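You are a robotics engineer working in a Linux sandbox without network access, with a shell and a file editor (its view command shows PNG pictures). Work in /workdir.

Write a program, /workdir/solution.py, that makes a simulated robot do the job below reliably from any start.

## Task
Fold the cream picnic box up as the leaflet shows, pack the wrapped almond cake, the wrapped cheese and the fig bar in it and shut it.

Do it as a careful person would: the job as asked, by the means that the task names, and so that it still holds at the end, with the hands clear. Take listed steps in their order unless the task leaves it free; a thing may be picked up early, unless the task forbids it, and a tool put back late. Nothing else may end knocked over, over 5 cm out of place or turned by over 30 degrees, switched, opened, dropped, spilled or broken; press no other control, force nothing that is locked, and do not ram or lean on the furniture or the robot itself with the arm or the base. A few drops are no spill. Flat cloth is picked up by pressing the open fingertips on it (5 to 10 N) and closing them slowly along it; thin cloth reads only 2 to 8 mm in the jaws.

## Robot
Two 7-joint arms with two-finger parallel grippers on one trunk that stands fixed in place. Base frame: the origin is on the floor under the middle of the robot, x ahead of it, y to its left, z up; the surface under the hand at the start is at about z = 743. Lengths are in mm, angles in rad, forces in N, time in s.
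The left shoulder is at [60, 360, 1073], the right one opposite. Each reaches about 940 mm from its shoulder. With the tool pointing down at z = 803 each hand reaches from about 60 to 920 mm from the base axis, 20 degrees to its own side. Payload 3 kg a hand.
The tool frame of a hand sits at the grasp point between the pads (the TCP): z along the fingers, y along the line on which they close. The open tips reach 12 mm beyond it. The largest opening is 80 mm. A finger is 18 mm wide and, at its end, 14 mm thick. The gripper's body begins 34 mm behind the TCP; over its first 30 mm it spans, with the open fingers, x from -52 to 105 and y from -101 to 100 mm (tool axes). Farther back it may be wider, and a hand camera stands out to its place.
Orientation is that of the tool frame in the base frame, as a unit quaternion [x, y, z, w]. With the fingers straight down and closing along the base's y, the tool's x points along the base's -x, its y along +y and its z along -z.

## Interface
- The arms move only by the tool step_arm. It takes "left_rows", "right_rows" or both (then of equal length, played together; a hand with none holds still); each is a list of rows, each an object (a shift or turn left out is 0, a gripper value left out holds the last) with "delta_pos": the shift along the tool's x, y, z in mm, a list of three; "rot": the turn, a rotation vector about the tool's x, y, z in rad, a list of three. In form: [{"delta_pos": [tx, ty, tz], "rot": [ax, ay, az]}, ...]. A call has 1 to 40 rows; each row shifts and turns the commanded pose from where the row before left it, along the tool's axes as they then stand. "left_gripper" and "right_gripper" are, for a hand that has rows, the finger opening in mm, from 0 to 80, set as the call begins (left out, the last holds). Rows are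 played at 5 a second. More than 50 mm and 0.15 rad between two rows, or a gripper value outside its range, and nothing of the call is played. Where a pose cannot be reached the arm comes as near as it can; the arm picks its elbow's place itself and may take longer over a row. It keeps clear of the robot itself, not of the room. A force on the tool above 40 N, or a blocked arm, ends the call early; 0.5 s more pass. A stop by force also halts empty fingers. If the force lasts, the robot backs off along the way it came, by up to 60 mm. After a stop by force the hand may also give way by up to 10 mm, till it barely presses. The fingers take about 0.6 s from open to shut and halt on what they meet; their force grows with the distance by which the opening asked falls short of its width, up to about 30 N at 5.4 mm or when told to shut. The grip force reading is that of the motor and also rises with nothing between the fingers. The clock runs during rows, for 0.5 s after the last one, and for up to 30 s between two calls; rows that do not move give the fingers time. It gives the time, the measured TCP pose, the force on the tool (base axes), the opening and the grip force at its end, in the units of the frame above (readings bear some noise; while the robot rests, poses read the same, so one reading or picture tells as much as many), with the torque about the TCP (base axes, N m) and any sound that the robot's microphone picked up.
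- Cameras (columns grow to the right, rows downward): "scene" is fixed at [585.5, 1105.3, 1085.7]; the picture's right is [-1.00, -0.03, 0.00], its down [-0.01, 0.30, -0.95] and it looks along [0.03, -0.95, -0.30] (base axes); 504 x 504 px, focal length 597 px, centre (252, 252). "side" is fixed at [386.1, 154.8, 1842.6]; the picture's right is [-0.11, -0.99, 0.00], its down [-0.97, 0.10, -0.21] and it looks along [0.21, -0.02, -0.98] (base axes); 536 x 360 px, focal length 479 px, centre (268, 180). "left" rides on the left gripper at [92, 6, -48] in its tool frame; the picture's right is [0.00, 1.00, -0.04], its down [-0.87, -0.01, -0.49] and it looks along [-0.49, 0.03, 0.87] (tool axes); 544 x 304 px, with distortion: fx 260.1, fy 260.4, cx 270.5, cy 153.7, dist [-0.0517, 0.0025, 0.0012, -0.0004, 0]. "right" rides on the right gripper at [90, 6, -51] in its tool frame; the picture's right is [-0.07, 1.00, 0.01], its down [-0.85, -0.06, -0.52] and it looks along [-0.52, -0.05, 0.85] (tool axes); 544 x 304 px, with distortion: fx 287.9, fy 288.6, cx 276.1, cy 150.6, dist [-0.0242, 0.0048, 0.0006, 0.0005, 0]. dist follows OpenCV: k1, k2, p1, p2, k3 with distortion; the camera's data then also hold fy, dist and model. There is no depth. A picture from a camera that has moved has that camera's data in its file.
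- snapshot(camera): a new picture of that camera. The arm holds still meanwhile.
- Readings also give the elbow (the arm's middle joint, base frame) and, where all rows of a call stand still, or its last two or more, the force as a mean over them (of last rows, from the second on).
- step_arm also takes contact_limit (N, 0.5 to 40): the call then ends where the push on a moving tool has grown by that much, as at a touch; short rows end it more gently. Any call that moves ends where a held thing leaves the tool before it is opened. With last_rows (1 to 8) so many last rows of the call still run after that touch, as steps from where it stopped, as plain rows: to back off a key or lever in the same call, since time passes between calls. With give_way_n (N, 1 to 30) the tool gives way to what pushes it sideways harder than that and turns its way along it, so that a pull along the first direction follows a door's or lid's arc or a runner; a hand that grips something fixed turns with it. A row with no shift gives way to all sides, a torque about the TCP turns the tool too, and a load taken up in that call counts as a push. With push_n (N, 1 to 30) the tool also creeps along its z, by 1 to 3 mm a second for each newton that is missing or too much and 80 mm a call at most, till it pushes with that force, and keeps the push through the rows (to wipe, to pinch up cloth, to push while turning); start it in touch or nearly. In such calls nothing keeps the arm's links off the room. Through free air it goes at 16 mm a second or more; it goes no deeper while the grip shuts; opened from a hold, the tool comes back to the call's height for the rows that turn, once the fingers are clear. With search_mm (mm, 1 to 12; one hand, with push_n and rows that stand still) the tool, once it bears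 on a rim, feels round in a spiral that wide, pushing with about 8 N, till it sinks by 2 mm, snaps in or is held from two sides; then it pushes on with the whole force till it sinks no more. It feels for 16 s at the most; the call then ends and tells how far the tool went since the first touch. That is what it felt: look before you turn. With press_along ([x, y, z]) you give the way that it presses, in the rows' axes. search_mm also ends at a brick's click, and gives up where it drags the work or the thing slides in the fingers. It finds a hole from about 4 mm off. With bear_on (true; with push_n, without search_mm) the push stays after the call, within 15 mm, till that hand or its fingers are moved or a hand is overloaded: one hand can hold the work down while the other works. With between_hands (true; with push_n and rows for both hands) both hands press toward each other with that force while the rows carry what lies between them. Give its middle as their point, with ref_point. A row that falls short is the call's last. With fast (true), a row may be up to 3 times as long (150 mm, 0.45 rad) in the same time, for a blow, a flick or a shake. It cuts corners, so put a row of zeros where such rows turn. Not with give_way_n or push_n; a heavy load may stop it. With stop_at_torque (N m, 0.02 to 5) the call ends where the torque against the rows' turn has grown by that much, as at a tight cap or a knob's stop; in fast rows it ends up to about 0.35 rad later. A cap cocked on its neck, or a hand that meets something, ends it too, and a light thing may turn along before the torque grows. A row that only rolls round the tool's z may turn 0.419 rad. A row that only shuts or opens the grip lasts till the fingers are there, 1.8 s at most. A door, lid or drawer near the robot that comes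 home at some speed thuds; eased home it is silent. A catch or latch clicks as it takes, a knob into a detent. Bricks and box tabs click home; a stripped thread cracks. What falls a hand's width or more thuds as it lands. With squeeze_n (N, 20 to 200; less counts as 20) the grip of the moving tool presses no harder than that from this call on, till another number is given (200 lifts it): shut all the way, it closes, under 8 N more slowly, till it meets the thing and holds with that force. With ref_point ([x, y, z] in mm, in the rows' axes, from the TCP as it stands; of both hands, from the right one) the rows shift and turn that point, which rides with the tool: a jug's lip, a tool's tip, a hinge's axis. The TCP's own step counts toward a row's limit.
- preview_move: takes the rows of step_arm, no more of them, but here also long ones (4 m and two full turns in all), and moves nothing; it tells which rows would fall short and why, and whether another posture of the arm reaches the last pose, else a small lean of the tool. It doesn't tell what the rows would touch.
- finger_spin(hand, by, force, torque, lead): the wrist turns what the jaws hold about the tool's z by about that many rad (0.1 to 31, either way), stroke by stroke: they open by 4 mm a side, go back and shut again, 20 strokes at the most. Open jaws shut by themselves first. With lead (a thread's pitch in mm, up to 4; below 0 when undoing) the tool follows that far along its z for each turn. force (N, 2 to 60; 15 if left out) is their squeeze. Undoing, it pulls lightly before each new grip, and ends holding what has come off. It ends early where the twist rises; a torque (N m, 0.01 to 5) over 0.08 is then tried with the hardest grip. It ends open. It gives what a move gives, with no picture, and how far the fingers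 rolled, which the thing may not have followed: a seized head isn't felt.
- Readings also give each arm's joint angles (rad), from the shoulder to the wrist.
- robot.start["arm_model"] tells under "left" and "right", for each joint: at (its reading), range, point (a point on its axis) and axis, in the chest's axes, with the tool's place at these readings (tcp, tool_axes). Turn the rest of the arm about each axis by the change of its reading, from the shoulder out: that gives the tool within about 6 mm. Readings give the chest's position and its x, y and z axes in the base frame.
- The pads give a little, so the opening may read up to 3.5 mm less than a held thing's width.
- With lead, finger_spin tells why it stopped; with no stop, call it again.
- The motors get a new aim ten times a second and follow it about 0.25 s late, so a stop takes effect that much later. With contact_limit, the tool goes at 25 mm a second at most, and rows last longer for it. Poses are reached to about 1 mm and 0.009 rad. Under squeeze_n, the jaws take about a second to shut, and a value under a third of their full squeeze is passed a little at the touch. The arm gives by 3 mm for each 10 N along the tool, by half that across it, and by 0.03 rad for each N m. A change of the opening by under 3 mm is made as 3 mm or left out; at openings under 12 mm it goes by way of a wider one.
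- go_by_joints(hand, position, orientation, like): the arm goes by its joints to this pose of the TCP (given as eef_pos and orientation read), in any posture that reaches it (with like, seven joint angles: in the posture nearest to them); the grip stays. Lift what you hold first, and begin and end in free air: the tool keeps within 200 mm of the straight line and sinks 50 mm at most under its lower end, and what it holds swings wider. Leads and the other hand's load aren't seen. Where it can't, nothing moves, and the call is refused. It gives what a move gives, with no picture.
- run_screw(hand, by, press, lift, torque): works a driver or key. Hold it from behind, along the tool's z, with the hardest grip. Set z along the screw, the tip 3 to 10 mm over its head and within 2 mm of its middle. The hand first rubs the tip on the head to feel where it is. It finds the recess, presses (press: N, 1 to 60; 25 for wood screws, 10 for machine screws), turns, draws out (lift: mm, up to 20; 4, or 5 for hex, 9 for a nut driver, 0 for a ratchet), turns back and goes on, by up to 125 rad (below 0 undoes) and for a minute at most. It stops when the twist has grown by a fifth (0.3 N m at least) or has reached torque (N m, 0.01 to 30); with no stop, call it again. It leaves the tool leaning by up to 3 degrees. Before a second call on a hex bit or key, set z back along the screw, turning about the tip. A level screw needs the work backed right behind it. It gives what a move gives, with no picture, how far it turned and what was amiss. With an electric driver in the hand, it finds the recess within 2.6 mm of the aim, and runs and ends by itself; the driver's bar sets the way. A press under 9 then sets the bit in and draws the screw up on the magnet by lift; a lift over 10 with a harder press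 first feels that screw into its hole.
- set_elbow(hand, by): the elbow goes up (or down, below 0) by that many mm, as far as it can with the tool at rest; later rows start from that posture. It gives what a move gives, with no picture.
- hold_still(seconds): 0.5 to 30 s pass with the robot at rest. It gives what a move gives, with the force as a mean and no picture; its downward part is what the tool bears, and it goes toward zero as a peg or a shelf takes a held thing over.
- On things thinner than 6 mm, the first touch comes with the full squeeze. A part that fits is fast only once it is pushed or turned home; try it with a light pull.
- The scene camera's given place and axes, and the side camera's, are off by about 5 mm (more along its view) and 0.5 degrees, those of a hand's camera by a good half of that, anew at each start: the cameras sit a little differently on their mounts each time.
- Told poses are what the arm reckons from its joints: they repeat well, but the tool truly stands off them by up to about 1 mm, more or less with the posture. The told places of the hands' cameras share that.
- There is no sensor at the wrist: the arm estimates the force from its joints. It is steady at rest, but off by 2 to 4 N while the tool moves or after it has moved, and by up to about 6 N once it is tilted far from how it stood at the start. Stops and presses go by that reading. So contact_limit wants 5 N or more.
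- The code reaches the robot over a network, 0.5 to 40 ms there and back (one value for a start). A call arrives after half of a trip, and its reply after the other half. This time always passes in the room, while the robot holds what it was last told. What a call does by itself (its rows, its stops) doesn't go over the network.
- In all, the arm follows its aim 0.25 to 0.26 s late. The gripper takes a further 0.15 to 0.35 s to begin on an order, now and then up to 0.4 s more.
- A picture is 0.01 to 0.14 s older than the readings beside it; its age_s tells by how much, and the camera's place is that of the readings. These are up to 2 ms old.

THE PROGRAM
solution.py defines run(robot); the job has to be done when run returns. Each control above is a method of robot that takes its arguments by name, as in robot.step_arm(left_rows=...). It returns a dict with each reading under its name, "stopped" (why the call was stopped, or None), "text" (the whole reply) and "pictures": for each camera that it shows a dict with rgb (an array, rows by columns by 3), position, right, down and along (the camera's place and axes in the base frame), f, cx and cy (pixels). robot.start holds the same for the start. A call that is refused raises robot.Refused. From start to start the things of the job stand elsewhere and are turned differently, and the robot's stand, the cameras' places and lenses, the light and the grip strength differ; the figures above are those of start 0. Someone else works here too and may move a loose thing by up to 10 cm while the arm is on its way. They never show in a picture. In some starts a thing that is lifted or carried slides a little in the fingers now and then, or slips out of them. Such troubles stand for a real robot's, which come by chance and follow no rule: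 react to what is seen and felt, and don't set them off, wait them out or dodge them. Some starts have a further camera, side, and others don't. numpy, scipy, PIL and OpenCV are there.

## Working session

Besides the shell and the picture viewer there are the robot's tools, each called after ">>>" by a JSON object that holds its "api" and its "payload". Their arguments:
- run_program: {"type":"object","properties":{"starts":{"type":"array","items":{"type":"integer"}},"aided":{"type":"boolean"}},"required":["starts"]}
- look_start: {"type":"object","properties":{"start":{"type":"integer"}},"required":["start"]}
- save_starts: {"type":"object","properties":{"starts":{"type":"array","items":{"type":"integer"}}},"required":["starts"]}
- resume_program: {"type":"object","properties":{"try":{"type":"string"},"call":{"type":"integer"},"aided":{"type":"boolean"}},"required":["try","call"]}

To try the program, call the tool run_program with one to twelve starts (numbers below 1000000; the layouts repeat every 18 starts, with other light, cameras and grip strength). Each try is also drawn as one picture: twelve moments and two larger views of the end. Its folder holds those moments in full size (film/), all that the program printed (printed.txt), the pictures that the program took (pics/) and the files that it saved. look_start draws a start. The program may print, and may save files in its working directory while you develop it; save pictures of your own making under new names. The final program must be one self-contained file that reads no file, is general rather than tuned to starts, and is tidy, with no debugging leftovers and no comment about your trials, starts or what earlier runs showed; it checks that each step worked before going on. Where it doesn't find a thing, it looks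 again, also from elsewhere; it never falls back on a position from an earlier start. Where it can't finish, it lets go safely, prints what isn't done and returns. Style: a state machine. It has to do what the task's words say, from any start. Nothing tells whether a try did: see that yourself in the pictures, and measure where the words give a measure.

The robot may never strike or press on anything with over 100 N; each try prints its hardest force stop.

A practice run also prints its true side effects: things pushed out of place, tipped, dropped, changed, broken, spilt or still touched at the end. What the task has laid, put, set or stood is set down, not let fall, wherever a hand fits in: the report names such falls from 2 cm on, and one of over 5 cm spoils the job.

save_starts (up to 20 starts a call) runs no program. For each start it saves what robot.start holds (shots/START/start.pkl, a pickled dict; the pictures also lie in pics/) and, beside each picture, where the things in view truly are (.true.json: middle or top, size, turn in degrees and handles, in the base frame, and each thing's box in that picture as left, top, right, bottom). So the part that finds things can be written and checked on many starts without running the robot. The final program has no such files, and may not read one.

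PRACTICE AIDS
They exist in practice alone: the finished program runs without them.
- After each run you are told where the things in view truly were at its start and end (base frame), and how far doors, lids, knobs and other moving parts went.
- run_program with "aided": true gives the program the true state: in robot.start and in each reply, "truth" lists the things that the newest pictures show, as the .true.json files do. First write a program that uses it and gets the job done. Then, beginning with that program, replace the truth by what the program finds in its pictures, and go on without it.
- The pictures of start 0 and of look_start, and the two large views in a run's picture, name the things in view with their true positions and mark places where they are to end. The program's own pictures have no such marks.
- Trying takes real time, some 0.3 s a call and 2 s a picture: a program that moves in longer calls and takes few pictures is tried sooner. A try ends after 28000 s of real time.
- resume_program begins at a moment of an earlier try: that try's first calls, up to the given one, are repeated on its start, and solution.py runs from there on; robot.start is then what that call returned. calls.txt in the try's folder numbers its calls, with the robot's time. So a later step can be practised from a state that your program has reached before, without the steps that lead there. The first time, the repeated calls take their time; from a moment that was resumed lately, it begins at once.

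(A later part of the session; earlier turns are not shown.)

```bash
cd /workdir && cat src/a_head.py src/d_arms.py
```

```text
"""Fold the cream picnic box, pack the three foods into it and shut it.

Lengths are in mm, angles in degrees, forces in N. The box frame has its origin on the table under the
middle of the floor panel, y toward the lid and z up. The job is the state machine in class Job.
"""
import re
from collections import Counter, namedtuple
from contextlib import suppress

import cv2
import numpy as np
from scipy.ndimage import gaussian_filter1d, map_coordinates
from scipy.optimize import least_squares
from scipy.spatial.transform import Rotation

LEFT, RIGHT, SCENE = "left", "right", "scene"
HANDS = (LEFT, RIGHT)
X, Y, Z = UPRIGHT = np.eye(3)
DOWN = np.diag([-1.0, 1.0, -1.0])
TIP = (0, 0, 12)        # the middle of the fingertips, in tool axes
FINGER_HALF = 8.6       # half a fingertip's width
SHOULDER = {LEFT: np.array([60.0, 360.0]), RIGHT: np.array([60.0, -360.0])}
NOMINAL_TABLE = 743.0
DIMENSIONS = ("length", "width", "height")


class Setback(Exception):
    """A move was stopped, or a check found that a step has not worked."""


def require(condition, complaint):
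    if not condition:
        raise Setback(complaint)


# ---------------------------------------------------------------- geometry

def sind(angle):
    return np.sin(np.radians(angle))


def cosd(angle):
    return np.cos(np.radians(angle))


def rot(axis, angle):
    return cv2.Rodrigues(np.asarray(axis, float) * np.radians(angle))[0]


def rotvec(turn):
    return Rotation.from_matrix(turn).as_rotvec()


def wrap(angle, middle=0.0, period=360.0):
    return (angle - middle + period / 2) % period + middle - period / 2


def sweep(first, last, step):
    """Even steps from first to last, none longer than step."""
    return np.linspace(first, last, int(np.ceil(abs(last - first) / step)) + 1)


class Frame:
    """An origin, a turn about the vertical, and a pitch about the frame's own x."""

    def __init__(self, origin, yaw, pitch=0.0):
        self.origin, self.yaw, self.pitch = np.array(origin, float), float(yaw), float(pitch)
        self.axes = rot(Z, yaw) @ rot(X, pitch)

    def world(self, points):
        return self.origin + np.asarray(points, float) @ self.axes.T

    def local(self, points):
        return (np.asarray(points, float) - self.origin) @ self.axes

    def pose(self, point, turn=UPRIGHT, tool_point=TIP):
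        """The TCP pose that puts tool_point at point, with the downward hand turned by turn."""
        axes = self.axes @ turn @ DOWN
        return self.world(point) - axes @ np.asarray(tool_point, float), axes

    def at(self, point):
        """This frame with its origin moved to one of its points."""
        return Frame(self.world(point), self.yaw, self.pitch)

    def swung(self, pivot, yaw=0, pitch=0):
        """This frame, turned about one of its points."""
        return Frame(self.world(pivot), self.yaw + yaw, self.pitch + pitch).at(np.negative(pivot))

    def toward(self, place, share=1.0):
        """This frame, moved by that share of the way to place = (x, y, yaw)."""
        goal = np.array([place[0], place[1], self.origin[2]])
        return Frame(self.origin + share * (goal - self.origin), self.yaw + share * (place[2] - self.yaw))

    def near(self, place):
        return np.linalg.norm(self.origin[:2] - place[:2]) < 25 and abs(self.yaw - place[2]) < 6


# ---------------------------------------------------------------- the box

CARD = 3.0                                  # thickness; the creases lie half way up
SIDE_X, SIDE_DEPTH, EAR_Y = 96.5, 51.5, 98.0
WING_X, WING_DEPTH = 91.5, 43.7
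FRONT_Y, TOP_Y, INNER_Y = -101.6, -152.5, -159.3
BACK_Y, LID_Y, FLAP_Y = 101.5, 152.4, 345.5
RIM_Y = -98.2                               # the middle of the doubled front wall


def cut_pattern():
    """The flat blank: {panel: (parent, point on its crease, direction away from the crease, outline)}."""
    def strip(half0, y0, half1, y1):
        return [(-half0, y0), (half0, y0), (half1, y1), (-half1, y1)]

    panels = {
        "floor": (None, None, None, strip(SIDE_X, FRONT_Y, SIDE_X, BACK_Y)),
        "front": ("floor", (0, FRONT_Y), -Y, strip(99, FRONT_Y, 99, TOP_Y)),
        "top": ("front", (0, TOP_Y), -Y, strip(95, TOP_Y, 95, INNER_Y)),
        "inner": ("top", (0, INNER_Y), -Y, strip(95, INNER_Y, 91.5, -210)),
        "back": ("floor", (0, BACK_Y), Y, strip(97, BACK_Y, 97, LID_Y)),
        "lid": ("back", (0, LID_Y), Y, strip(WING_X, LID_Y, WING_X, FLAP_Y)),
        "flap": ("lid", (0, FLAP_Y), Y, strip(88, FLAP_Y, 76, 388)),
    }
    wing = [(157, 0), (158, 9), (163, 18), (173, 28), (187, 37), (203, 45), (320, 45), (337, 0)]
    for side, s in (("near", -1), ("far", 1)):
        x0, x1 = s * SIDE_X, s * (SIDE_X + SIDE_DEPTH)
        panels[side + " side"] = ("floor", (x0, 0), s * X, [(x0, -EAR_Y), (x1, -EAR_Y), (x1, EAR_Y), (x0, EAR_Y)])
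        panels[side + " wing"] = ("lid", (s * WING_X, 0), s * X, [(s * (WING_X + r), y) for y, r in wing])
        for end, e, tip in (("front", -1, 160), ("back", 1, 155)):
            ear = [(100, EAR_Y), (146, EAR_Y), (146, tip - 20), (136, tip), (100, tip)]
            panels[f"{side} {end} ear"] = (side + " side", (0, e * EAR_Y), e * Y, [(s * x, e * y) for x, y in ear])
    return panels


PANELS = cut_pattern()


def folded(panel, points, folds):
    """Where points of a panel of the flat blank lie in the box frame, for these crease angles."""
    points = np.asarray(points, float)
    while PANELS[panel][0]:
        parent, crease, outward, _ = PANELS[panel]
        if folds.get(panel):
            pivot = np.array([*crease, CARD / 2])
            points = pivot + (points - pivot) @ rot((outward[1], -outward[0], 0), folds[panel]).T
        panel = parent
    return points


def carried_by(panel):
    """A panel and all those that hang on it."""
    return [panel] + [name for child, (parent, *_) in PANELS.items() if parent == panel for name in carried_by(child)]


def stretched(_, points, sizes):
    """Points of a food of the usual size, moved for one that is so many percent longer, wider and higher."""
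    return np.asarray(points, float) * [1 + sizes.get(name, 0) / 100 for name in DIMENSIONS]


def along_outline(outline, spacing):
    """Points along a polygon, and the direction of the edge at each."""
    points, directions = [], []
    corners = np.asarray(outline, float)
    for a, b in zip(corners, np.roll(corners, -1, 0)):
        length = np.linalg.norm(b - a)
        count = max(1, int(length / spacing))
        points += [a + (b - a) * (i + 0.5) / count for i in range(count)]
        directions += [(b - a) / length] * count
    return np.array(points), np.array(directions)


def at_height(points, z):
    points = np.asarray(points, float)
    return np.column_stack([points, np.broadcast_to(z, len(points))])


# ---------------------------------------------------------------- the arms

class Arms:
    """The two hands, moved along lists of TCP poses (position, axes)."""
    MIDDLE_YAW = {LEFT: -65, RIGHT: 105}        # each wrist turns half a circle either way from here

    def __init__(self, robot):
        self.robot, self.reading, self.clicks = robot, dict(robot.start), 0
        self.home = {hand: self.pose(hand) for hand in HANDS}
        self.aim = dict(self.home)
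        self.pinching = set()

    def call(self, control, **arguments):
        try:
            reply = getattr(self.robot, control)(**arguments)
        except self.robot.Refused as refusal:
            self.aim = {hand: self.pose(hand) for hand in HANDS}
            raise Setback(f"the robot refused: {refusal}")
        self.reading.update(reply)
        self.clicks += sum(line.count("click") for line in re.findall("heard:.*", reply["text"]))
        return reply

    def pose(self, hand):
        axes = Rotation.from_quat(self.reading[hand + "_orientation"]).as_matrix()
        return np.array(self.reading[hand + "_eef_pos"], float), axes

    def point(self, hand, tool_point=TIP):
        position, axes = self.pose(hand)
        return position + axes @ tool_point

    def gap(self, hand):
        return self.reading[hand + "_finger_gap"]

    def grip_force(self, hand):
        return self.reading[hand + "_gripper_force"]

    def shifted(self, hand, shift):
        position, axes = self.aim[hand]
        return position + shift, axes

    def coordinates(self, hand, pose):
        """A pose as position, lean and yaw: blended in these, the wrist never winds past its stops."""
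        turn = pose[1] @ DOWN
        quaternion = Rotation.from_matrix(turn).as_quat()
        yaw = wrap(2 * np.degrees(np.arctan2(*quaternion[2:])), self.MIDDLE_YAW[hand])
        return np.array([*pose[0], *np.degrees(rotvec(turn @ rot(Z, -yaw))[:2]), yaw])

    def plan(self, paths, step, turn):
        """The hands' poses row by row, at most step and turn apart."""
        rows, here = [], np.array([self.coordinates(hand, self.aim[hand]) for hand in paths])
        for index in range(max(map(len, paths.values()))):
            there = np.array([self.coordinates(hand, path[min(index, len(path) - 1)]) for hand, path in paths.items()])
            change = there - here
            length = max(*np.linalg.norm(change[:, :3], axis=1) / step,
                         *(np.linalg.norm(change[:, 3:5], axis=1) + abs(change[:, 5])) / turn)
            for row in np.linspace(here, there, int(length) + 2)[1:]:
                rows.append({hand: (c[:3], rot((*c[3:5], 0), 1) @ rot(Z, c[5]) @ DOWN) for hand, c in zip(paths, row)})
            here = there
        return rows

    def move(self, paths, step=40, turn=8, gap=None, free=False):
        """Play {hand: poses}. A stop is a setback, and so is a pose out of reach or card that slips from a pinch.

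        A free move ends clear of everything: it may fall short, and the aim, which drifts, is reckoned anew there."""
        rows, bridge, jaws = self.plan(paths, step, turn), [], {}
        if gap is not None:
            jaws = {hand + "_gripper": float(np.clip(gap, 0, 80)) for hand in paths}
            self.pinching -= set(paths)
        while rows:
            batch = {hand + "_rows": [self.row_to(hand, row[hand]) for row in rows[:40]] for hand in paths}
            reply = self.call("step_arm", **batch, **jaws)
            stopped = reply.get("stopped")
            short = re.search(r"out of reach.*?row (\d+).*?short by ([\d.]+) mm and ([\d.]+) rad", reply["text"])
            played = 40
            if stopped or short:
                self.aim.update({hand: self.pose(hand) for hand in (HANDS if stopped else paths)})
            if stopped:
                require("held thing left" in stopped, stopped)
                played = int(re.search(r"row (\d+)|$", stopped)[1] or 40)
            elif short:
                require(free or (float(short[2]) <= 8 and float(short[3]) <= 0.06), short[0])
                played = int(short[1])
            require(all(map(self.holds_card, self.pinching)), "the card has slipped out of the fingers")
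            rows = rows[max(played, len(bridge), 1):]
            if rows:
                bridge = self.plan({hand: [rows[0][hand]] for hand in paths}, step, turn)
                rows = bridge + rows[1:]
        if free:
            self.aim.update({hand: (self.pose(hand)[0], self.aim[hand][1]) for hand in paths})

    def row_to(self, hand, pose):
        position, axes = self.aim[hand]
        self.aim[hand] = pose
        return {"delta_pos": ((pose[0] - position) @ axes).tolist(), "rot": rotvec(axes.T @ pose[1]).tolist()}

    def go(self, hand, *poses, **options):
        self.move({hand: poses}, **options)

    def grip(self, hand, gap):
        self.go(hand, self.aim[hand], gap=gap)

    def holds_card(self, hand):
        return 1 < self.gap(hand) < 14

    def pinch(self, hand):
        self.grip(hand, 0)
        require(self.holds_card(hand), f"the {hand} hand has missed the card")
        self.pinching.add(hand)

    def unwind(self, hand):
        """Bring an arm whose upper arm has twisted round back to the plain posture, the elbow up."""
        if abs(self.reading[hand + "_joint angles"][2]) < 0.5:
            return
        position, axes = self.aim[hand]
        bearing = np.arctan2(*(position[:2] - SHOULDER[hand])[::-1])
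        twist = bearing - np.radians(self.coordinates(hand, self.aim[hand])[5])
        mirror = 1 if hand == RIGHT else -1
        with suppress(Setback):
            self.call("go_by_joints", hand=hand, like=[mirror * bearing, 0.5, 0, 1.9, 0, 0.9, mirror * twist],
                      position=position.tolist(), orientation=Rotation.from_matrix(axes).as_quat().tolist())

    def withdraw(self, hand, back, up=0):
        """Draw the hand back along its fingers, then raise it."""
        away = -back * self.aim[hand][1][:, 2]
        self.go(hand, self.shifted(hand, away), self.shifted(hand, away + up * Z), step=20, free=True)

    def part(self, distance):
        """Move the hands away from each other, level."""
        way = (self.point(LEFT) - self.point(RIGHT)) * (1, 1, 0)
        way *= distance / np.linalg.norm(way)
        self.move({LEFT: [self.shifted(LEFT, way)], RIGHT: [self.shifted(RIGHT, -way)]}, step=8, free=True)

    def touch_down(self, *hands):
        """Lower these hands in small steps until each stays behind its aim, resting on what is under it."""
        def lag(hand):
            return self.pose(hand)[0][2] - self.aim[hand][0][2]

        free_lag = {hand: lag(hand) for hand in hands}
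        for _ in range(12):
            self.move({hand: [self.shifted(hand, -1.5 * Z)] for hand in hands})
            hands = [hand for hand in hands if lag(hand) - free_lag[hand] < 2]
            if not hands:
                return
        raise Setback("the table is not where it seemed")

    def wait(self, seconds):
        self.call("hold_still", seconds=seconds)


Stance = namedtuple("Stance", "x z lean up push bear finger swivel roll", defaults=(0,) * 7)
# Two opposite panels, the left hand's first: their crease and depth, the moment that folds them (N mm), how far the
# arms give across them (mm/N), the angle to push them to, and the angle that they must keep after springing back.
Pair = namedtuple("Pair", "panels crease depth moment give top enough")
SIDES = Pair(("far side", "near side"), SIDE_X, SIDE_DEPTH, 270, 0.527, 131, 68)
WINGS = Pair(("far wing", "near wing"), WING_X, WING_DEPTH, 220, 0.38, 150, 82)


class Squeeze:
    """Both open hands, mirrored, with the flanks of their fingers on the outer edges of two opposite panels.

    A stance places the contact at (x, z), up above the fingertips, on the finger at that y (0: on both). The hand
    leans outward, swivels about the vertical and rolls about x. It pushes inward and bears down with the given
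    forces by aiming past the contact as far as the arm gives. A dict gives each hand a stance of its own."""
    SIGN = {LEFT: 1, RIGHT: -1}

    def __init__(self, arms, frame, pair, table_level):
        self.arms, self.frame, self.pair, self.table_level = arms, frame, pair, table_level
        self.give = np.array([[pair.give, 0, 0.12], [0, 0, 0], [0.13, 0, 0.45]])
        self.edge = pair.crease + pair.depth - 0.5
        self.rest = {}

    def pose(self, hand, stance, frame=None):
        s, stance = self.SIGN[hand], stance[hand] if isinstance(stance, dict) else stance
        point = (s * stance.x, stance.finger, stance.z + self.table_level[hand])
        turn = rot(Z, s * stance.swivel) @ rot(Y, s * stance.lean) @ rot(X, stance.roll)
        contact = (s * FINGER_HALF, stance.finger, TIP[2] - stance.up)
        return (frame or self.frame).pose(point - self.give @ (s * stance.push, 0, stance.bear), turn, contact)

    def go(self, *stances, **options):
        self.arms.move({hand: [self.pose(hand, stance) for stance in stances] for hand in HANDS}, **options)

    def carry(self, stance, frames):
        self.arms.move({hand: [self.pose(hand, stance, f) for f in frames] for hand in HANDS}, step=10, turn=2.5)
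        self.frame = frames[-1]

    def contact(self, hand, up=0):
        return self.frame.local(self.arms.point(hand, (self.SIGN[hand] * FINGER_HALF, 0, TIP[2] - up)))

    def check_hold(self, stance):
        """With nothing between them, the hands close in to their aims."""
        span = self.contact(LEFT, stance.up)[0] - self.contact(RIGHT, stance.up)[0]
        require(span > 2 * stance.x - 1.2 * self.pair.give * stance.push, "the card has slipped from between the hands")

    def outside(self, angle, reach):
        """(x, z) on the outer face of a panel folded by angle, that far from its crease."""
        return (self.pair.crease + reach * cosd(angle) + CARD / 2 * sind(angle),
                CARD / 2 + reach * sind(angle) - CARD / 2 * cosd(angle))

    def buckling(self, angle, lean, moment, most):
        """The stance that pushes a panel's edge toward its crease hard enough to bend it."""
        x, z = self.outside(angle, self.pair.depth)
        return Stance(x, z, min(lean, 0), 12, min(most, moment / (z - CARD / 2) + 5 * cosd(angle)), 5 * sind(angle))

    def ease(self, first, last):
        """Let the new creases set, then follow the panels as they spring back; gives the last stance."""
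        stances = [Stance(*self.outside(angle, self.pair.depth), 0, 12, 2) for angle in sweep(first, last, 3)]
        self.arms.wait(3)
        self.go(*stances)
        return stances[-1]

    def pushing(self, angle, share=1.0, clear=(0, 0)):
        """The stances that push creased panels on: by their edges, and past upright with the tips on their faces.

        The edges lie high on the fingers, so a panel that runs ahead waits at upright for the other. From there on the
        tips also press toward the creases, so that the table keeps the box from sliding. A panel that is folded far
        enough is only backed up at its foot. With clear, the hands stand that far outward and upward."""
        _, crease, depth, moment, _, _, enough = self.pair
        stances = {}
        for hand, rest in self.rest.items():
            fold = max(angle, rest + 10)
            load = share * min(1, (fold - rest) / 25)
            up = min(depth - 21, self.outside(rest, depth)[1] - 4)
            if rest >= enough:
                stance = Stance(crease + CARD / 2, max(5, depth - 41))
            elif fold < 90:
                push = (moment / depth + 2 * cosd(fold)) / sind(fold)
                stance = Stance(*self.outside(fold, depth), 0, up, load * push, load * 2)
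            else:
                across, along = load * moment / (depth - up), load * np.interp(fold, (90, 100), (2, 6))
                stance = Stance(*self.outside(fold, depth - up), np.clip(0.8 * (fold - 93), 0, 20), 0,
                                across * sind(fold) + along * cosd(fold), along * sind(fold) - across * cosd(fold))
            stances[hand] = stance._replace(x=stance.x + clear[0], z=stance.z + clear[1])
        return stances

    def hover(self, folds):
        """Bring the hands over the table beside the two creased panels."""
        self.rest = {hand: folds[panel] for hand, panel in zip(HANDS, self.pair.panels)}
        stances = [self.pushing(0, clear=(26, height)) for height in (130, 60)]
        for hand in HANDS:
            self.arms.go(hand, *[self.pose(hand, stance) for stance in stances], gap=70, free=True)

    def nip(self, frames):
        """Take the panels lightly between the hands, and carry them along these frames."""
        self.go(self.pushing(0, clear=(26, -4)), step=10, free=True)
        self.go(self.pushing(0, clear=(6, -4)), self.pushing(0), step=3)
        self.carry(self.pushing(0), frames)

    def overfold(self, end):
        """Push the panels over, let the creases set, and ease back to end."""
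        top = self.pair.top
        self.go(*[self.pushing(a) for a in (*sweep(min(self.rest.values()) + 10, 89, 3), 90, 90, 90, 90)])
        self.go(*[self.pushing(a) for a in sweep(92, top, 3)])
        self.arms.wait(4)
        self.go(*[self.pushing(a, max(0, 1 - (top - a) / 35)) for a in sweep(top, end, 8)])
```

```bash
cd /workdir && cat src/b_vision.py src/c_food.py src/z_dev.py; cat mk.py ed.py
```

```text
# ---------------------------------------------------------------- vision

# A thing made of flat slabs. place moves a slab's points for given values (crease angles, or sizes), which may be off
# by doubt. Against its background the thing has more of the colour strong and less of the colour weak.
Model = namedtuple("Model", "outlines thickness place doubt strong weak")
RED, GREEN, BLUE = np.eye(3, dtype=np.float32)
BOX = Model({name: panel[3] for name, panel in PANELS.items()}, CARD, folded, 15, RED, BLUE)


def lookup(image, pixels):
    """The image's values at these pixels; NaN outside the picture."""
    pixels = np.nan_to_num(pixels, nan=-9.0)
    return map_coordinates(image, [pixels[..., 1], pixels[..., 0]], order=1, cval=np.nan)


def unit_normals(steps):
    normals = np.stack([steps[..., 1], -steps[..., 0]], -1)
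    return normals / (np.linalg.norm(normals, axis=-1, keepdims=True) + 1e-9)


class View:
    """A picture with its camera. mounts holds each camera's shift and turn against its told place."""

    def __init__(self, camera, picture, mounts):
        self.camera, self.mounts = camera, mounts
        self.rgb = np.asarray(picture["rgb"], np.float32)
        self.position = np.array(picture["position"], float)
        self.axes = np.array([picture["right"], picture["down"], picture["along"]], float).T
        self.focal = np.array([picture["f"], picture.get("fy") or picture["f"]], float)
        self.centre = np.array([picture["cx"], picture["cy"]], float) - 0.5
        self.distortion = picture["dist"] if picture.get("dist") is not None else np.zeros(5)
        smooth = cv2.GaussianBlur(self.rgb, (0, 0), 1.0) + 10
        self.warmth = np.log(smooth[..., 0] / smooth[..., 2])      # the card is warmer than the table
        self.slopes = np.gradient(np.log(smooth.sum(2)))[::-1]

    def placement(self):
        mount = self.mounts[self.camera]
        return self.position + self.axes @ mount[:3], self.axes @ rot(mount[3:], 1)

    def project(self, points):
        position, axes = self.placement()
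        seen = (points - position) @ axes
        depth = np.where(seen[..., 2] > 5, seen[..., 2], np.nan)
        x, y = seen[..., 0] / depth, seen[..., 1] / depth
        k1, k2, p1, p2, k3 = self.distortion
        r2 = np.minimum(x * x + y * y, 2.5)
        gain = 1 + r2 * (k1 + r2 * (k2 + r2 * k3))
        bent = [x * gain + 2 * p1 * x * y + p2 * (r2 + 2 * x * x), y * gain + p1 * (r2 + 2 * y * y) + 2 * p2 * x * y]
        return self.centre + self.focal * np.stack(bent, -1)

    def cover(self, model, frame, values):
        """The part of the picture that a model covers."""
        mask = np.zeros(self.rgb.shape[:2], np.uint8)
        for slab, outline in model.outlines.items():
            corners = np.vstack([at_height(outline, 0), at_height(outline, model.thickness)])
            pixels = self.project(frame.world(model.place(slab, corners, values)))
            pixels = pixels[np.isfinite(pixels).all(1)]
            if len(pixels) > 2:
                hull = cv2.convexHull(np.round(np.clip(pixels, -3000, 3000) * 8).astype(np.int32))
                cv2.fillConvexPoly(mask, hull, 1, shift=3)
        return mask.astype(np.float32)


class Silhouette:
    """The points on a model's edges that a view shows against the background."""

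    def __init__(self, view, model, frame, values, spacing=7):
        def pixels(slab, points, z):
            return view.project(frame.world(model.place(slab, at_height(points, z), values)))

        mask = view.cover(model, frame, values)
        self.view, self.model, self.points, self.directions = view, model, {}, {}
        for name, outline in model.outlines.items():
            points, directions = along_outline(outline, spacing)
            lower, upper = pixels(name, points, 0), pixels(name, points, model.thickness)
            normals = unit_normals(pixels(name, points + directions, 0) - lower)
            kept, ways = [], []
            for sign in (1, -1):
                on_top = np.sum((upper - lower) * normals, 1) * sign > 0
                edge = np.where(on_top[:, None], upper, lower)
                inside, near, far = (lookup(mask, edge + sign * d * normals) for d in (-3, 2, 6))
                free = (inside > 0.9) & (near < 0.1) & (far < 0.1)
                kept.append(at_height(points, model.thickness * on_top)[free])
                ways.append(at_height(sign * directions, 0)[free])
            self.points[name], self.directions[name] = np.vstack(kept), np.vstack(ways)
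        self.normals = unit_normals(self.pixels(frame, values, 1) - self.pixels(frame, values))
        self.found = None

    def local(self, values, ahead=0):
        return np.vstack([self.model.place(name, points + ahead * self.directions[name], values)
                          for name, points in self.points.items()])

    def pixels(self, frame, values, ahead=0):
        return self.view.project(frame.world(self.local(values, ahead)))

    def search(self, frame, values, reach):
        """Look for the edge within reach pixels of each point, in a colour mix in which shadows do not show."""
        start = self.pixels(frame, values)
        offsets = np.arange(-reach - 3, reach + 3.1, 0.5)
        lines = start[:, None] + offsets[:, None] * self.normals[:, None]
        beside = unit_normals(self.normals)[:, None]
        strong, weak = (sum(lookup(image, lines + d * beside) for d in (-1.2, 0, 1.2)) + 15
                        for image in (self.view.rgb @ self.model.strong, self.view.rgb @ self.model.weak))
        ratio = np.min(gaussian_filter1d(strong, 3, axis=1) / gaussian_filter1d(weak, 3, axis=1), 1, keepdims=True)
        where, steepness = steepest_fall((strong - ratio * weak) / np.max(strong, 1, keepdims=True), offsets)
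        self.found = start + np.where((steepness > 0.025) & (abs(where) <= reach), where, np.nan)[:, None] * self.normals

    def misses(self, frame, values):
        return np.sum((self.found - self.pixels(frame, values)) * self.normals, 1)


def steepest_fall(profiles, offsets):
    """For each profile: the offset at which it falls most steeply, and that slope."""
    step = offsets[1] - offsets[0]
    slope = np.nan_to_num(-gaussian_filter1d(profiles, 2, axis=1, order=1, mode="nearest") / step)
    peak = np.argmax(slope[:, 1:-1], 1) + 1
    before, top, after = (slope[np.arange(len(slope)), peak + i] for i in (-1, 0, 1))
    return offsets[peak] + step * np.clip((after - before) / (2 * (2 * top - before - after) + 1e-9), -1, 1), top


def scan_for_box(view, frame, folds, shift, turn):
    """The frame, within that shift and turn of the given one, in which the box's outline fits a view best."""
    outline = Silhouette(view, BOX, frame, folds, spacing=14)
    points, ahead = outline.local(folds), outline.local(folds, 1)
    steps = sweep(-shift, shift, 12)
    origins = frame.origin + np.array([(x, y, 0) for x in steps for y in steps])
    best = (-np.inf, frame)
    for yaw in frame.yaw + sweep(-turn, turn, 4):
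        turned = Frame(frame.origin, yaw)
        normals = unit_normals(view.project(turned.world(ahead)) - view.project(turned.world(points)))
        pixels = view.project(origins[:, None] + points @ turned.axes.T)
        contrast = lookup(view.warmth, pixels - 4 * normals) - lookup(view.warmth, pixels + 4 * normals)
        scores = np.clip(np.nan_to_num(contrast), -0.2, 0.2).sum(1)
        if scores.max() > best[0]:
            best = (scores.max(), Frame(origins[scores.argmax()], yaw))
    return best[1]


class Sighting:
    """A model's frame and its loose values, fitted to its outline in some views.

    The frame's height may be off by height_doubt. With calibrate, the cameras' mounts are fitted as well."""

    def __init__(self, views, model, frame, values, loose=(), height_doubt=0.01, calibrate=False, reaches=(12, 6, 3)):
        self.frame, self.values = frame, dict(values)
        mounts = views[0].mounts
        cameras = sorted({view.camera for view in views}) if calibrate else []
        doubts = [300, 300, height_doubt, 90] + [model.doubt] * len(loose)
        for camera in cameras:
            doubts += [5, 5, 8, 0.5, 0.5, 0.5] if camera == SCENE else [3, 3, 4, 0.3, 0.3, 0.3]
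        doubts = np.array(doubts, float)
        state = np.concatenate([np.zeros(4 + len(loose))] + [mounts[camera] for camera in cameras])

        def residuals(guess):
            self.frame = Frame(frame.origin + guess[:3], frame.yaw + guess[3], frame.pitch)
            self.values.update({name: values.get(name, 0) + change for name, change in zip(loose, guess[4:])})
            mounts.update(zip(cameras, guess[4 + len(loose):].reshape(-1, 6)))
            misses = np.nan_to_num(np.concatenate([o.misses(self.frame, self.values) for o in self.outlines]))
            return np.concatenate([0.7 * misses / (1 + (misses / slack) ** 2) ** 0.4, guess / doubts])

        for reach in reaches:
            slack = reach / 3
            self.outlines = [Silhouette(view, model, self.frame, self.values) for view in views]
            for outline in self.outlines:
                outline.search(self.frame, self.values, reach)
            state = least_squares(residuals, state, method="lm", x_scale=np.minimum(doubts, 3), ftol=1e-4).x
            residuals(state)

    def agreement(self):
        """The share of the outline that lies where the fit puts it."""
        hits = np.concatenate([abs(o.misses(self.frame, self.values)) < 1.6 for o in self.outlines])
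        return hits.sum() / max(len(hits), 8)


def crease_angle(views, frame, folds, panel):
    """The angle at which a panel's edges lie best on lines in the pictures, and the box covers most that is card."""
    _, crease, outward, _ = PANELS[panel]
    edges = {}
    for name in carried_by(panel):
        points, directions = along_outline(PANELS[name][3], 4)
        moving = (points - crease) @ outward[:2] > 6
        edges[name] = np.array([at_height(p[moving], CARD / 2) for p in (points, points + directions)])
    likenesses = []
    for view in views:
        mask = view.cover(BOX, frame, folds)
        require(0 < mask.mean() < 1, "the box is out of sight")
        card, table = (np.median(view.warmth[part]) for part in (mask > 0, cv2.dilate(mask, np.ones((41, 41))) > mask))
        likenesses.append(np.clip((view.warmth - table) / max(card - table, 0.05), 0.2, 0.8) - 0.5)

    def score(angle):
        trial, total = {**folds, panel: angle}, 0
        here, ahead = frame.world(np.hstack([folded(name, points, trial) for name, points in edges.items()]))
        for view, likeness in zip(views, likenesses):
            pixels = view.project(here)
            normals = unit_normals(view.project(ahead) - pixels)
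            across = pixels + np.multiply.outer(sweep(-3, 3, 1), normals)
            slope = sum(lookup(view.slopes[i], across) * normals[:, i] for i in (0, 1))
            total += np.minimum(abs(np.nan_to_num(slope)), 0.1).sum()
            total += 0.013 * np.sum(view.cover(BOX, frame, trial) * likeness)
        return total

    return max(sweep(0, 105, 2.5), key=score)

# ---------------------------------------------------------------- the foods

FIG_BAR, CAKE, CHEESE = "fig bar", "almond cake", "cheese"
USUAL_SIZE = {FIG_BAR: (101, 32.5, 17), CAKE: (86, 50.5, 20.5), CHEESE: (68, 42, 18)}
BOARD = 10                                  # the serving board's thickness


def food_model(name):
    length, width, height = USUAL_SIZE[name]
    outline = np.array([(-1, -1), (1, -1), (1, 1), (-1, 1)]) * (length / 2, width / 2)
    colours = {FIG_BAR: ((RED + BLUE) / 2, GREEN), CAKE: (RED, GREEN), CHEESE: (GREEN, BLUE)}
    return Model({name: outline}, height, stretched, 5, *colours[name])


def card_cast(views, frame):
    """The colour cast of the camera that took these views of the flat blank."""
    pixels = np.vstack([view.rgb[view.cover(BOX, frame, {}) > 0] for view in views])
    colour = np.median(pixels, 0) / (1, 0.92, 0.78)
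    return colour / colour.mean()


def wrapper_likeness(name, view, casts):
    """From 0 to 1: how much each pixel's colour is that of the food's purple, orange or yellow wrapper."""
    red, green, blue = np.moveaxis(cv2.blur(view.rgb, (3, 3)) / casts[view.camera] + 6, -1, 0)
    if name == FIG_BAR:
        return np.interp(np.log(np.minimum(red, blue) / green), (0.04, 0.16), (0, 1))
    hue = (green - blue) / np.maximum(red - blue, 1)
    band = (0.15, 0.3, 0.57, 0.66) if name == CAKE else (0.58, 0.68, 1.1, 1.3)
    return np.interp(np.log(red / blue), (0.45, 0.8), (0, 1)) * np.interp(hue, band, (0, 1, 1, 0))


def wrapper_fit(name, view, casts, frame, sizes):
    """Up to 1: how much more of the wrapper's colour a view has inside the food's outline than round it."""
    inside = view.cover(food_model(name), frame, sizes)
    ring = cv2.dilate(inside, np.ones((41, 41))) - cv2.dilate(inside, np.ones((9, 9)))
    return np.sum(wrapper_likeness(name, view, casts) * (inside / (inside.sum() + 1) - ring / (ring.sum() + 1)))


def spot_food(name, views, casts, table):
    """The frame of the patch that looks most like the food when seen from above, and a score up to 1."""
    cell, (length, width, height) = 4, USUAL_SIZE[name]
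    ground = np.stack(np.broadcast_arrays(*np.ogrid[200:1000:cell, -620:620:cell], table + BOARD + height / 2), -1)
    layers = np.array([lookup(wrapper_likeness(name, view, casts), view.project(ground)) for view in views])
    likeness = np.nansum(layers, 0) / np.maximum(np.isfinite(layers).sum(0), 1)
    offsets = np.stack(np.broadcast_arrays(*np.ogrid[-84:85:cell, -84:85:cell], 0), -1)
    best = (-1, None)
    for yaw in range(0, 180, 10):
        beyond = np.max(abs(offsets @ rot(Z, yaw))[..., :2] - (length / 2, width / 2), -1)
        patch, ring = beyond < 0, (beyond > 10) & (beyond < 24)
        scores = cv2.filter2D(likeness, -1, patch / patch.sum() - 2 * ring / ring.sum())
        if scores.max() > best[0]:
            best = (scores.max(), Frame(ground.reshape(-1, 3)[scores.argmax()] - Z * height / 2, yaw))
    return best[::-1]



# ================= dev harness
import pickle, base64, sys, time, traceback
SHORT={'left side':'L','right side':'R','left front ear':'LF','right front ear':'RF','left back ear':'LB','right back ear':'RB','front wall':'F','wall top':'T','inner wall':'I','back wall':'B','lid':'Lid','left lid wing':'LW','right lid wing':'RW','lid flap':'Fl'}
class Quit(BaseException): pass
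class Spy:
    def __init__(s,robot):
        s.r=robot; s.start=robot.start; s.Refused=robot.Refused; s.n=0; s.trace=[]; s.job=None; s.pics=[]
    def __getattr__(s,name):
        def f(**k):
            fr=sys._getframe(1); st=[]
            while fr:
                if isinstance(fr.f_locals.get('self'),Job) and fr.f_code.co_name not in ('run','wrapped'): st.append((fr.f_code.co_name,fr.f_lineno))
                fr=fr.f_back
            if HOOK: k=HOOK(s,name,k,st) or k
            rep=getattr(s.r,name)(**k); s.n+=1
            e=dict(kind='call',n=s.n,name=name,stack=st[::-1],args={a:(len(v) if a.endswith('rows') else v) for a,v in k.items()},last={a:v for a,v in rep.items() if a!='pictures'},aim=dict(s.job.arms.aim))
            if s.job.box is not None: e['box']=(s.job.box.origin,s.job.box.yaw)
            if name=='snapshot':
                p=dict(rep['pictures'][k['camera']]); p['rgb']=cv2.imencode('.png',np.asarray(p['rgb']))[1]; e['pic']=p
            s.trace.append(e); return rep
        return f
HOOK=None
LAST=[]; _init=Sighting.__init__
def _logged(s,*a,**k): _init(s,*a,**k); LAST[:]=LAST[-1:]+[s]
Sighting.__init__=_logged
class DevJob(Job):
    def note(self,kind,**k): self.spy.trace.append(dict(kind=kind,n=self.spy.n,state=self.state,**k))
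    def view(self,camera):
        v=Job.view(self,camera); v.n=self.spy.n; return v
    def probe(self,name,views): self.note('probe',name=name,views=[v.n for v in views],box=(self.box.origin,self.box.yaw),folds=dict(self.folds),mounts=dict(self.mounts))
    def sight(self,views,loose=(),**o):
        pre=dict(views=[v.n for v in views],box0=(self.box.origin,self.box.yaw),folds0=dict(self.folds),mounts=dict(self.mounts),loose=self.__dict__.pop('panels',loose),options=o)
        try: Job.sight(self,views,loose,**o)
        finally: self.note('sight',box=(LAST[-1].frame.origin,LAST[-1].frame.yaw),folds=dict(LAST[-1].values),agree=LAST[-1].agreement(),**pre)
    def measure(self,views,*panels):
        self.note('measure',views=[v.n for v in views],box0=(self.box.origin,self.box.yaw),folds0=dict(self.folds),mounts=dict(self.mounts),panels=panels)
        self.panels=panels; return Job.measure(self,views,*panels)
    def box_has_moved(self):
        m=Job.box_has_moved(self); self.note('moved',here=LAST[-2].agreement(),best=LAST[-1].agreement()); return m
    def sight_food(self,frame):
        ok=Job.sight_food(self,frame); name=self.food_name(); S=self.food
        self.note('food',name=name,views=[v.n for v in self.food_views],frame0=(frame.origin,frame.yaw),frame=(S.frame.origin,S.frame.yaw),size=stretched(name,USUAL_SIZE[name],S.values),agree=S.agreement(),mounts=dict(self.mounts),casts=self.casts); return ok
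    def food_is_at(self,frame,view,**k):
        self.note('text',text=f"w{100*wrapper_fit(self.food_name(),view,self.casts,frame,self.food.values):.0f}"); return Job.food_is_at(self,frame,view,**k)
    def check_shut(self):
        r=Job.check_shut(self); self.note('text',text=f"(a{100*LAST[-1].agreement():.0f} Lid{LAST[-1].values['lid']:.1f})"); return r
    def memory(self):
        d={k:v for k,v in self.__dict__.items() if k not in ('arms','spy','blank_views','food','food_views') and not callable(v)}
        def enc(v):
            if isinstance(v,Frame): return ('Frame',v.origin,v.yaw,v.pitch)
            if type(v).__name__=='Food': return ('Food',[enc(x) for x in v])
            if type(v) is dict: return {a:enc(b) for a,b in v.items()}
            return v
        return pickle.dumps(dict(job=enc(d),aim=self.arms.aim,arms={k:getattr(self.arms,k) for k in('clicks','pinching','home')},n=self.spy.n))
    def __getattribute__(self,name):
        v=object.__getattribute__(self,name)
        if name!='state' and name==object.__getattribute__(self,'__dict__').get('state') and sys._getframe(1).f_code.co_name=='run':
            self.note('state',memory=self.memory())
            if name in STOP_AT: raise Quit
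        return v
def run(robot):
    spy=Spy(robot)
    if RESUME:
        m=pickle.loads(base64.b64decode(RESUME)); job=DevJob.__new__(DevJob); job.arms=Arms(spy)
        def dec(v):
            if type(v) is tuple and len(v) and isinstance(v[0],str) and v[0]=='Frame': return Frame(*v[1:])
            if type(v) is tuple and len(v) and isinstance(v[0],str) and v[0]=='Food': return Food(*[dec(x) for x in v[1]])
            if type(v) is dict: return {a:dec(b) for a,b in v.items()}
            return v
        spy.start=dict(spy.start,pictures={h:dict(position=np.zeros(3),along=np.zeros(3)) for h in HANDS}); job=DevJob(spy)
        job.__dict__.update(dec(m['job'])); job.arms.aim=m['aim']; job.arms.__dict__.update(m.get('arms',{})); spy.n=m['n']
        if FORCE_STATE: job.state=FORCE_STATE
    else: job=DevJob(spy)
    job.spy=spy; spy.job=job
    import builtins
    globals()['print']=lambda *a,**k:(job.note('print',text=' '.join(map(str,a))),builtins.print(*a,**k))
    try: job.run()
    except Quit: pass
    except Exception as e: job.note('print',text='CRASH '+traceback.format_exc()[-700:] if not isinstance(e,Setback) else 'SETBACK '+str(e))
    finally: pickle.dump(spy.trace,open('trace.pkl','wb'))
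"""mk.py [final] [@try[_start]:state[:k]] [stop=a,b] [as=state] [+extra.py]"""
import sys,glob,pickle,base64
A=sys.argv[1:]; src=''.join(open(f).read() for f in sorted(glob.glob('src/[a-y]_*.py')))
if 'final' not in A:
    res=None; stop=(); force=None; extra=''
    for a in A:
        if a[0]=='@':
            t,st,*k=a[1:].split(':'); t,*s=t.split('_'); d=glob.glob(f'runs/{int(t):03d}_start{s[0] if s else "*"}')[0]
            e=[e for e in pickle.load(open(d+'/trace.pkl','rb')) if e['kind']=='state' and e['state']==st][int(k[0]) if k else 0]
            res=base64.b64encode(e['memory']).decode(); print(d,'call',e['n'])
        if a.startswith('stop='): stop=tuple(a[5:].split(','))
        if a.startswith('as='): force=a[3:]
        if a[0]=='+': extra+=open(a[1:]).read()
    src+=open('src/z_dev.py').read()+f'RESUME={res!r}\nSTOP_AT={stop!r}\nFORCE_STATE={force!r}\n'+extra
compile(src,'solution.py','exec'); open('solution.py','w').write(src); print(len(src.splitlines()),'lines')
def sub(f,*pairs):
    p='src/'+f; s=open(p).read()
    for a,b in zip(pairs[::2],pairs[1::2]):
        assert s.count(a)==1,(s.count(a),a); s=s.replace(a,b)
    open(p,'w').write(s)
def cut(f,a,b,new):
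    p='src/'+f; s=open(p).read(); assert s.count(a)==1,(s.count(a),a); i=s.index(a); j=s.index(b,i) if b else len(s)
    open(p,'w').write(s[:i]+new+s[j:])
```

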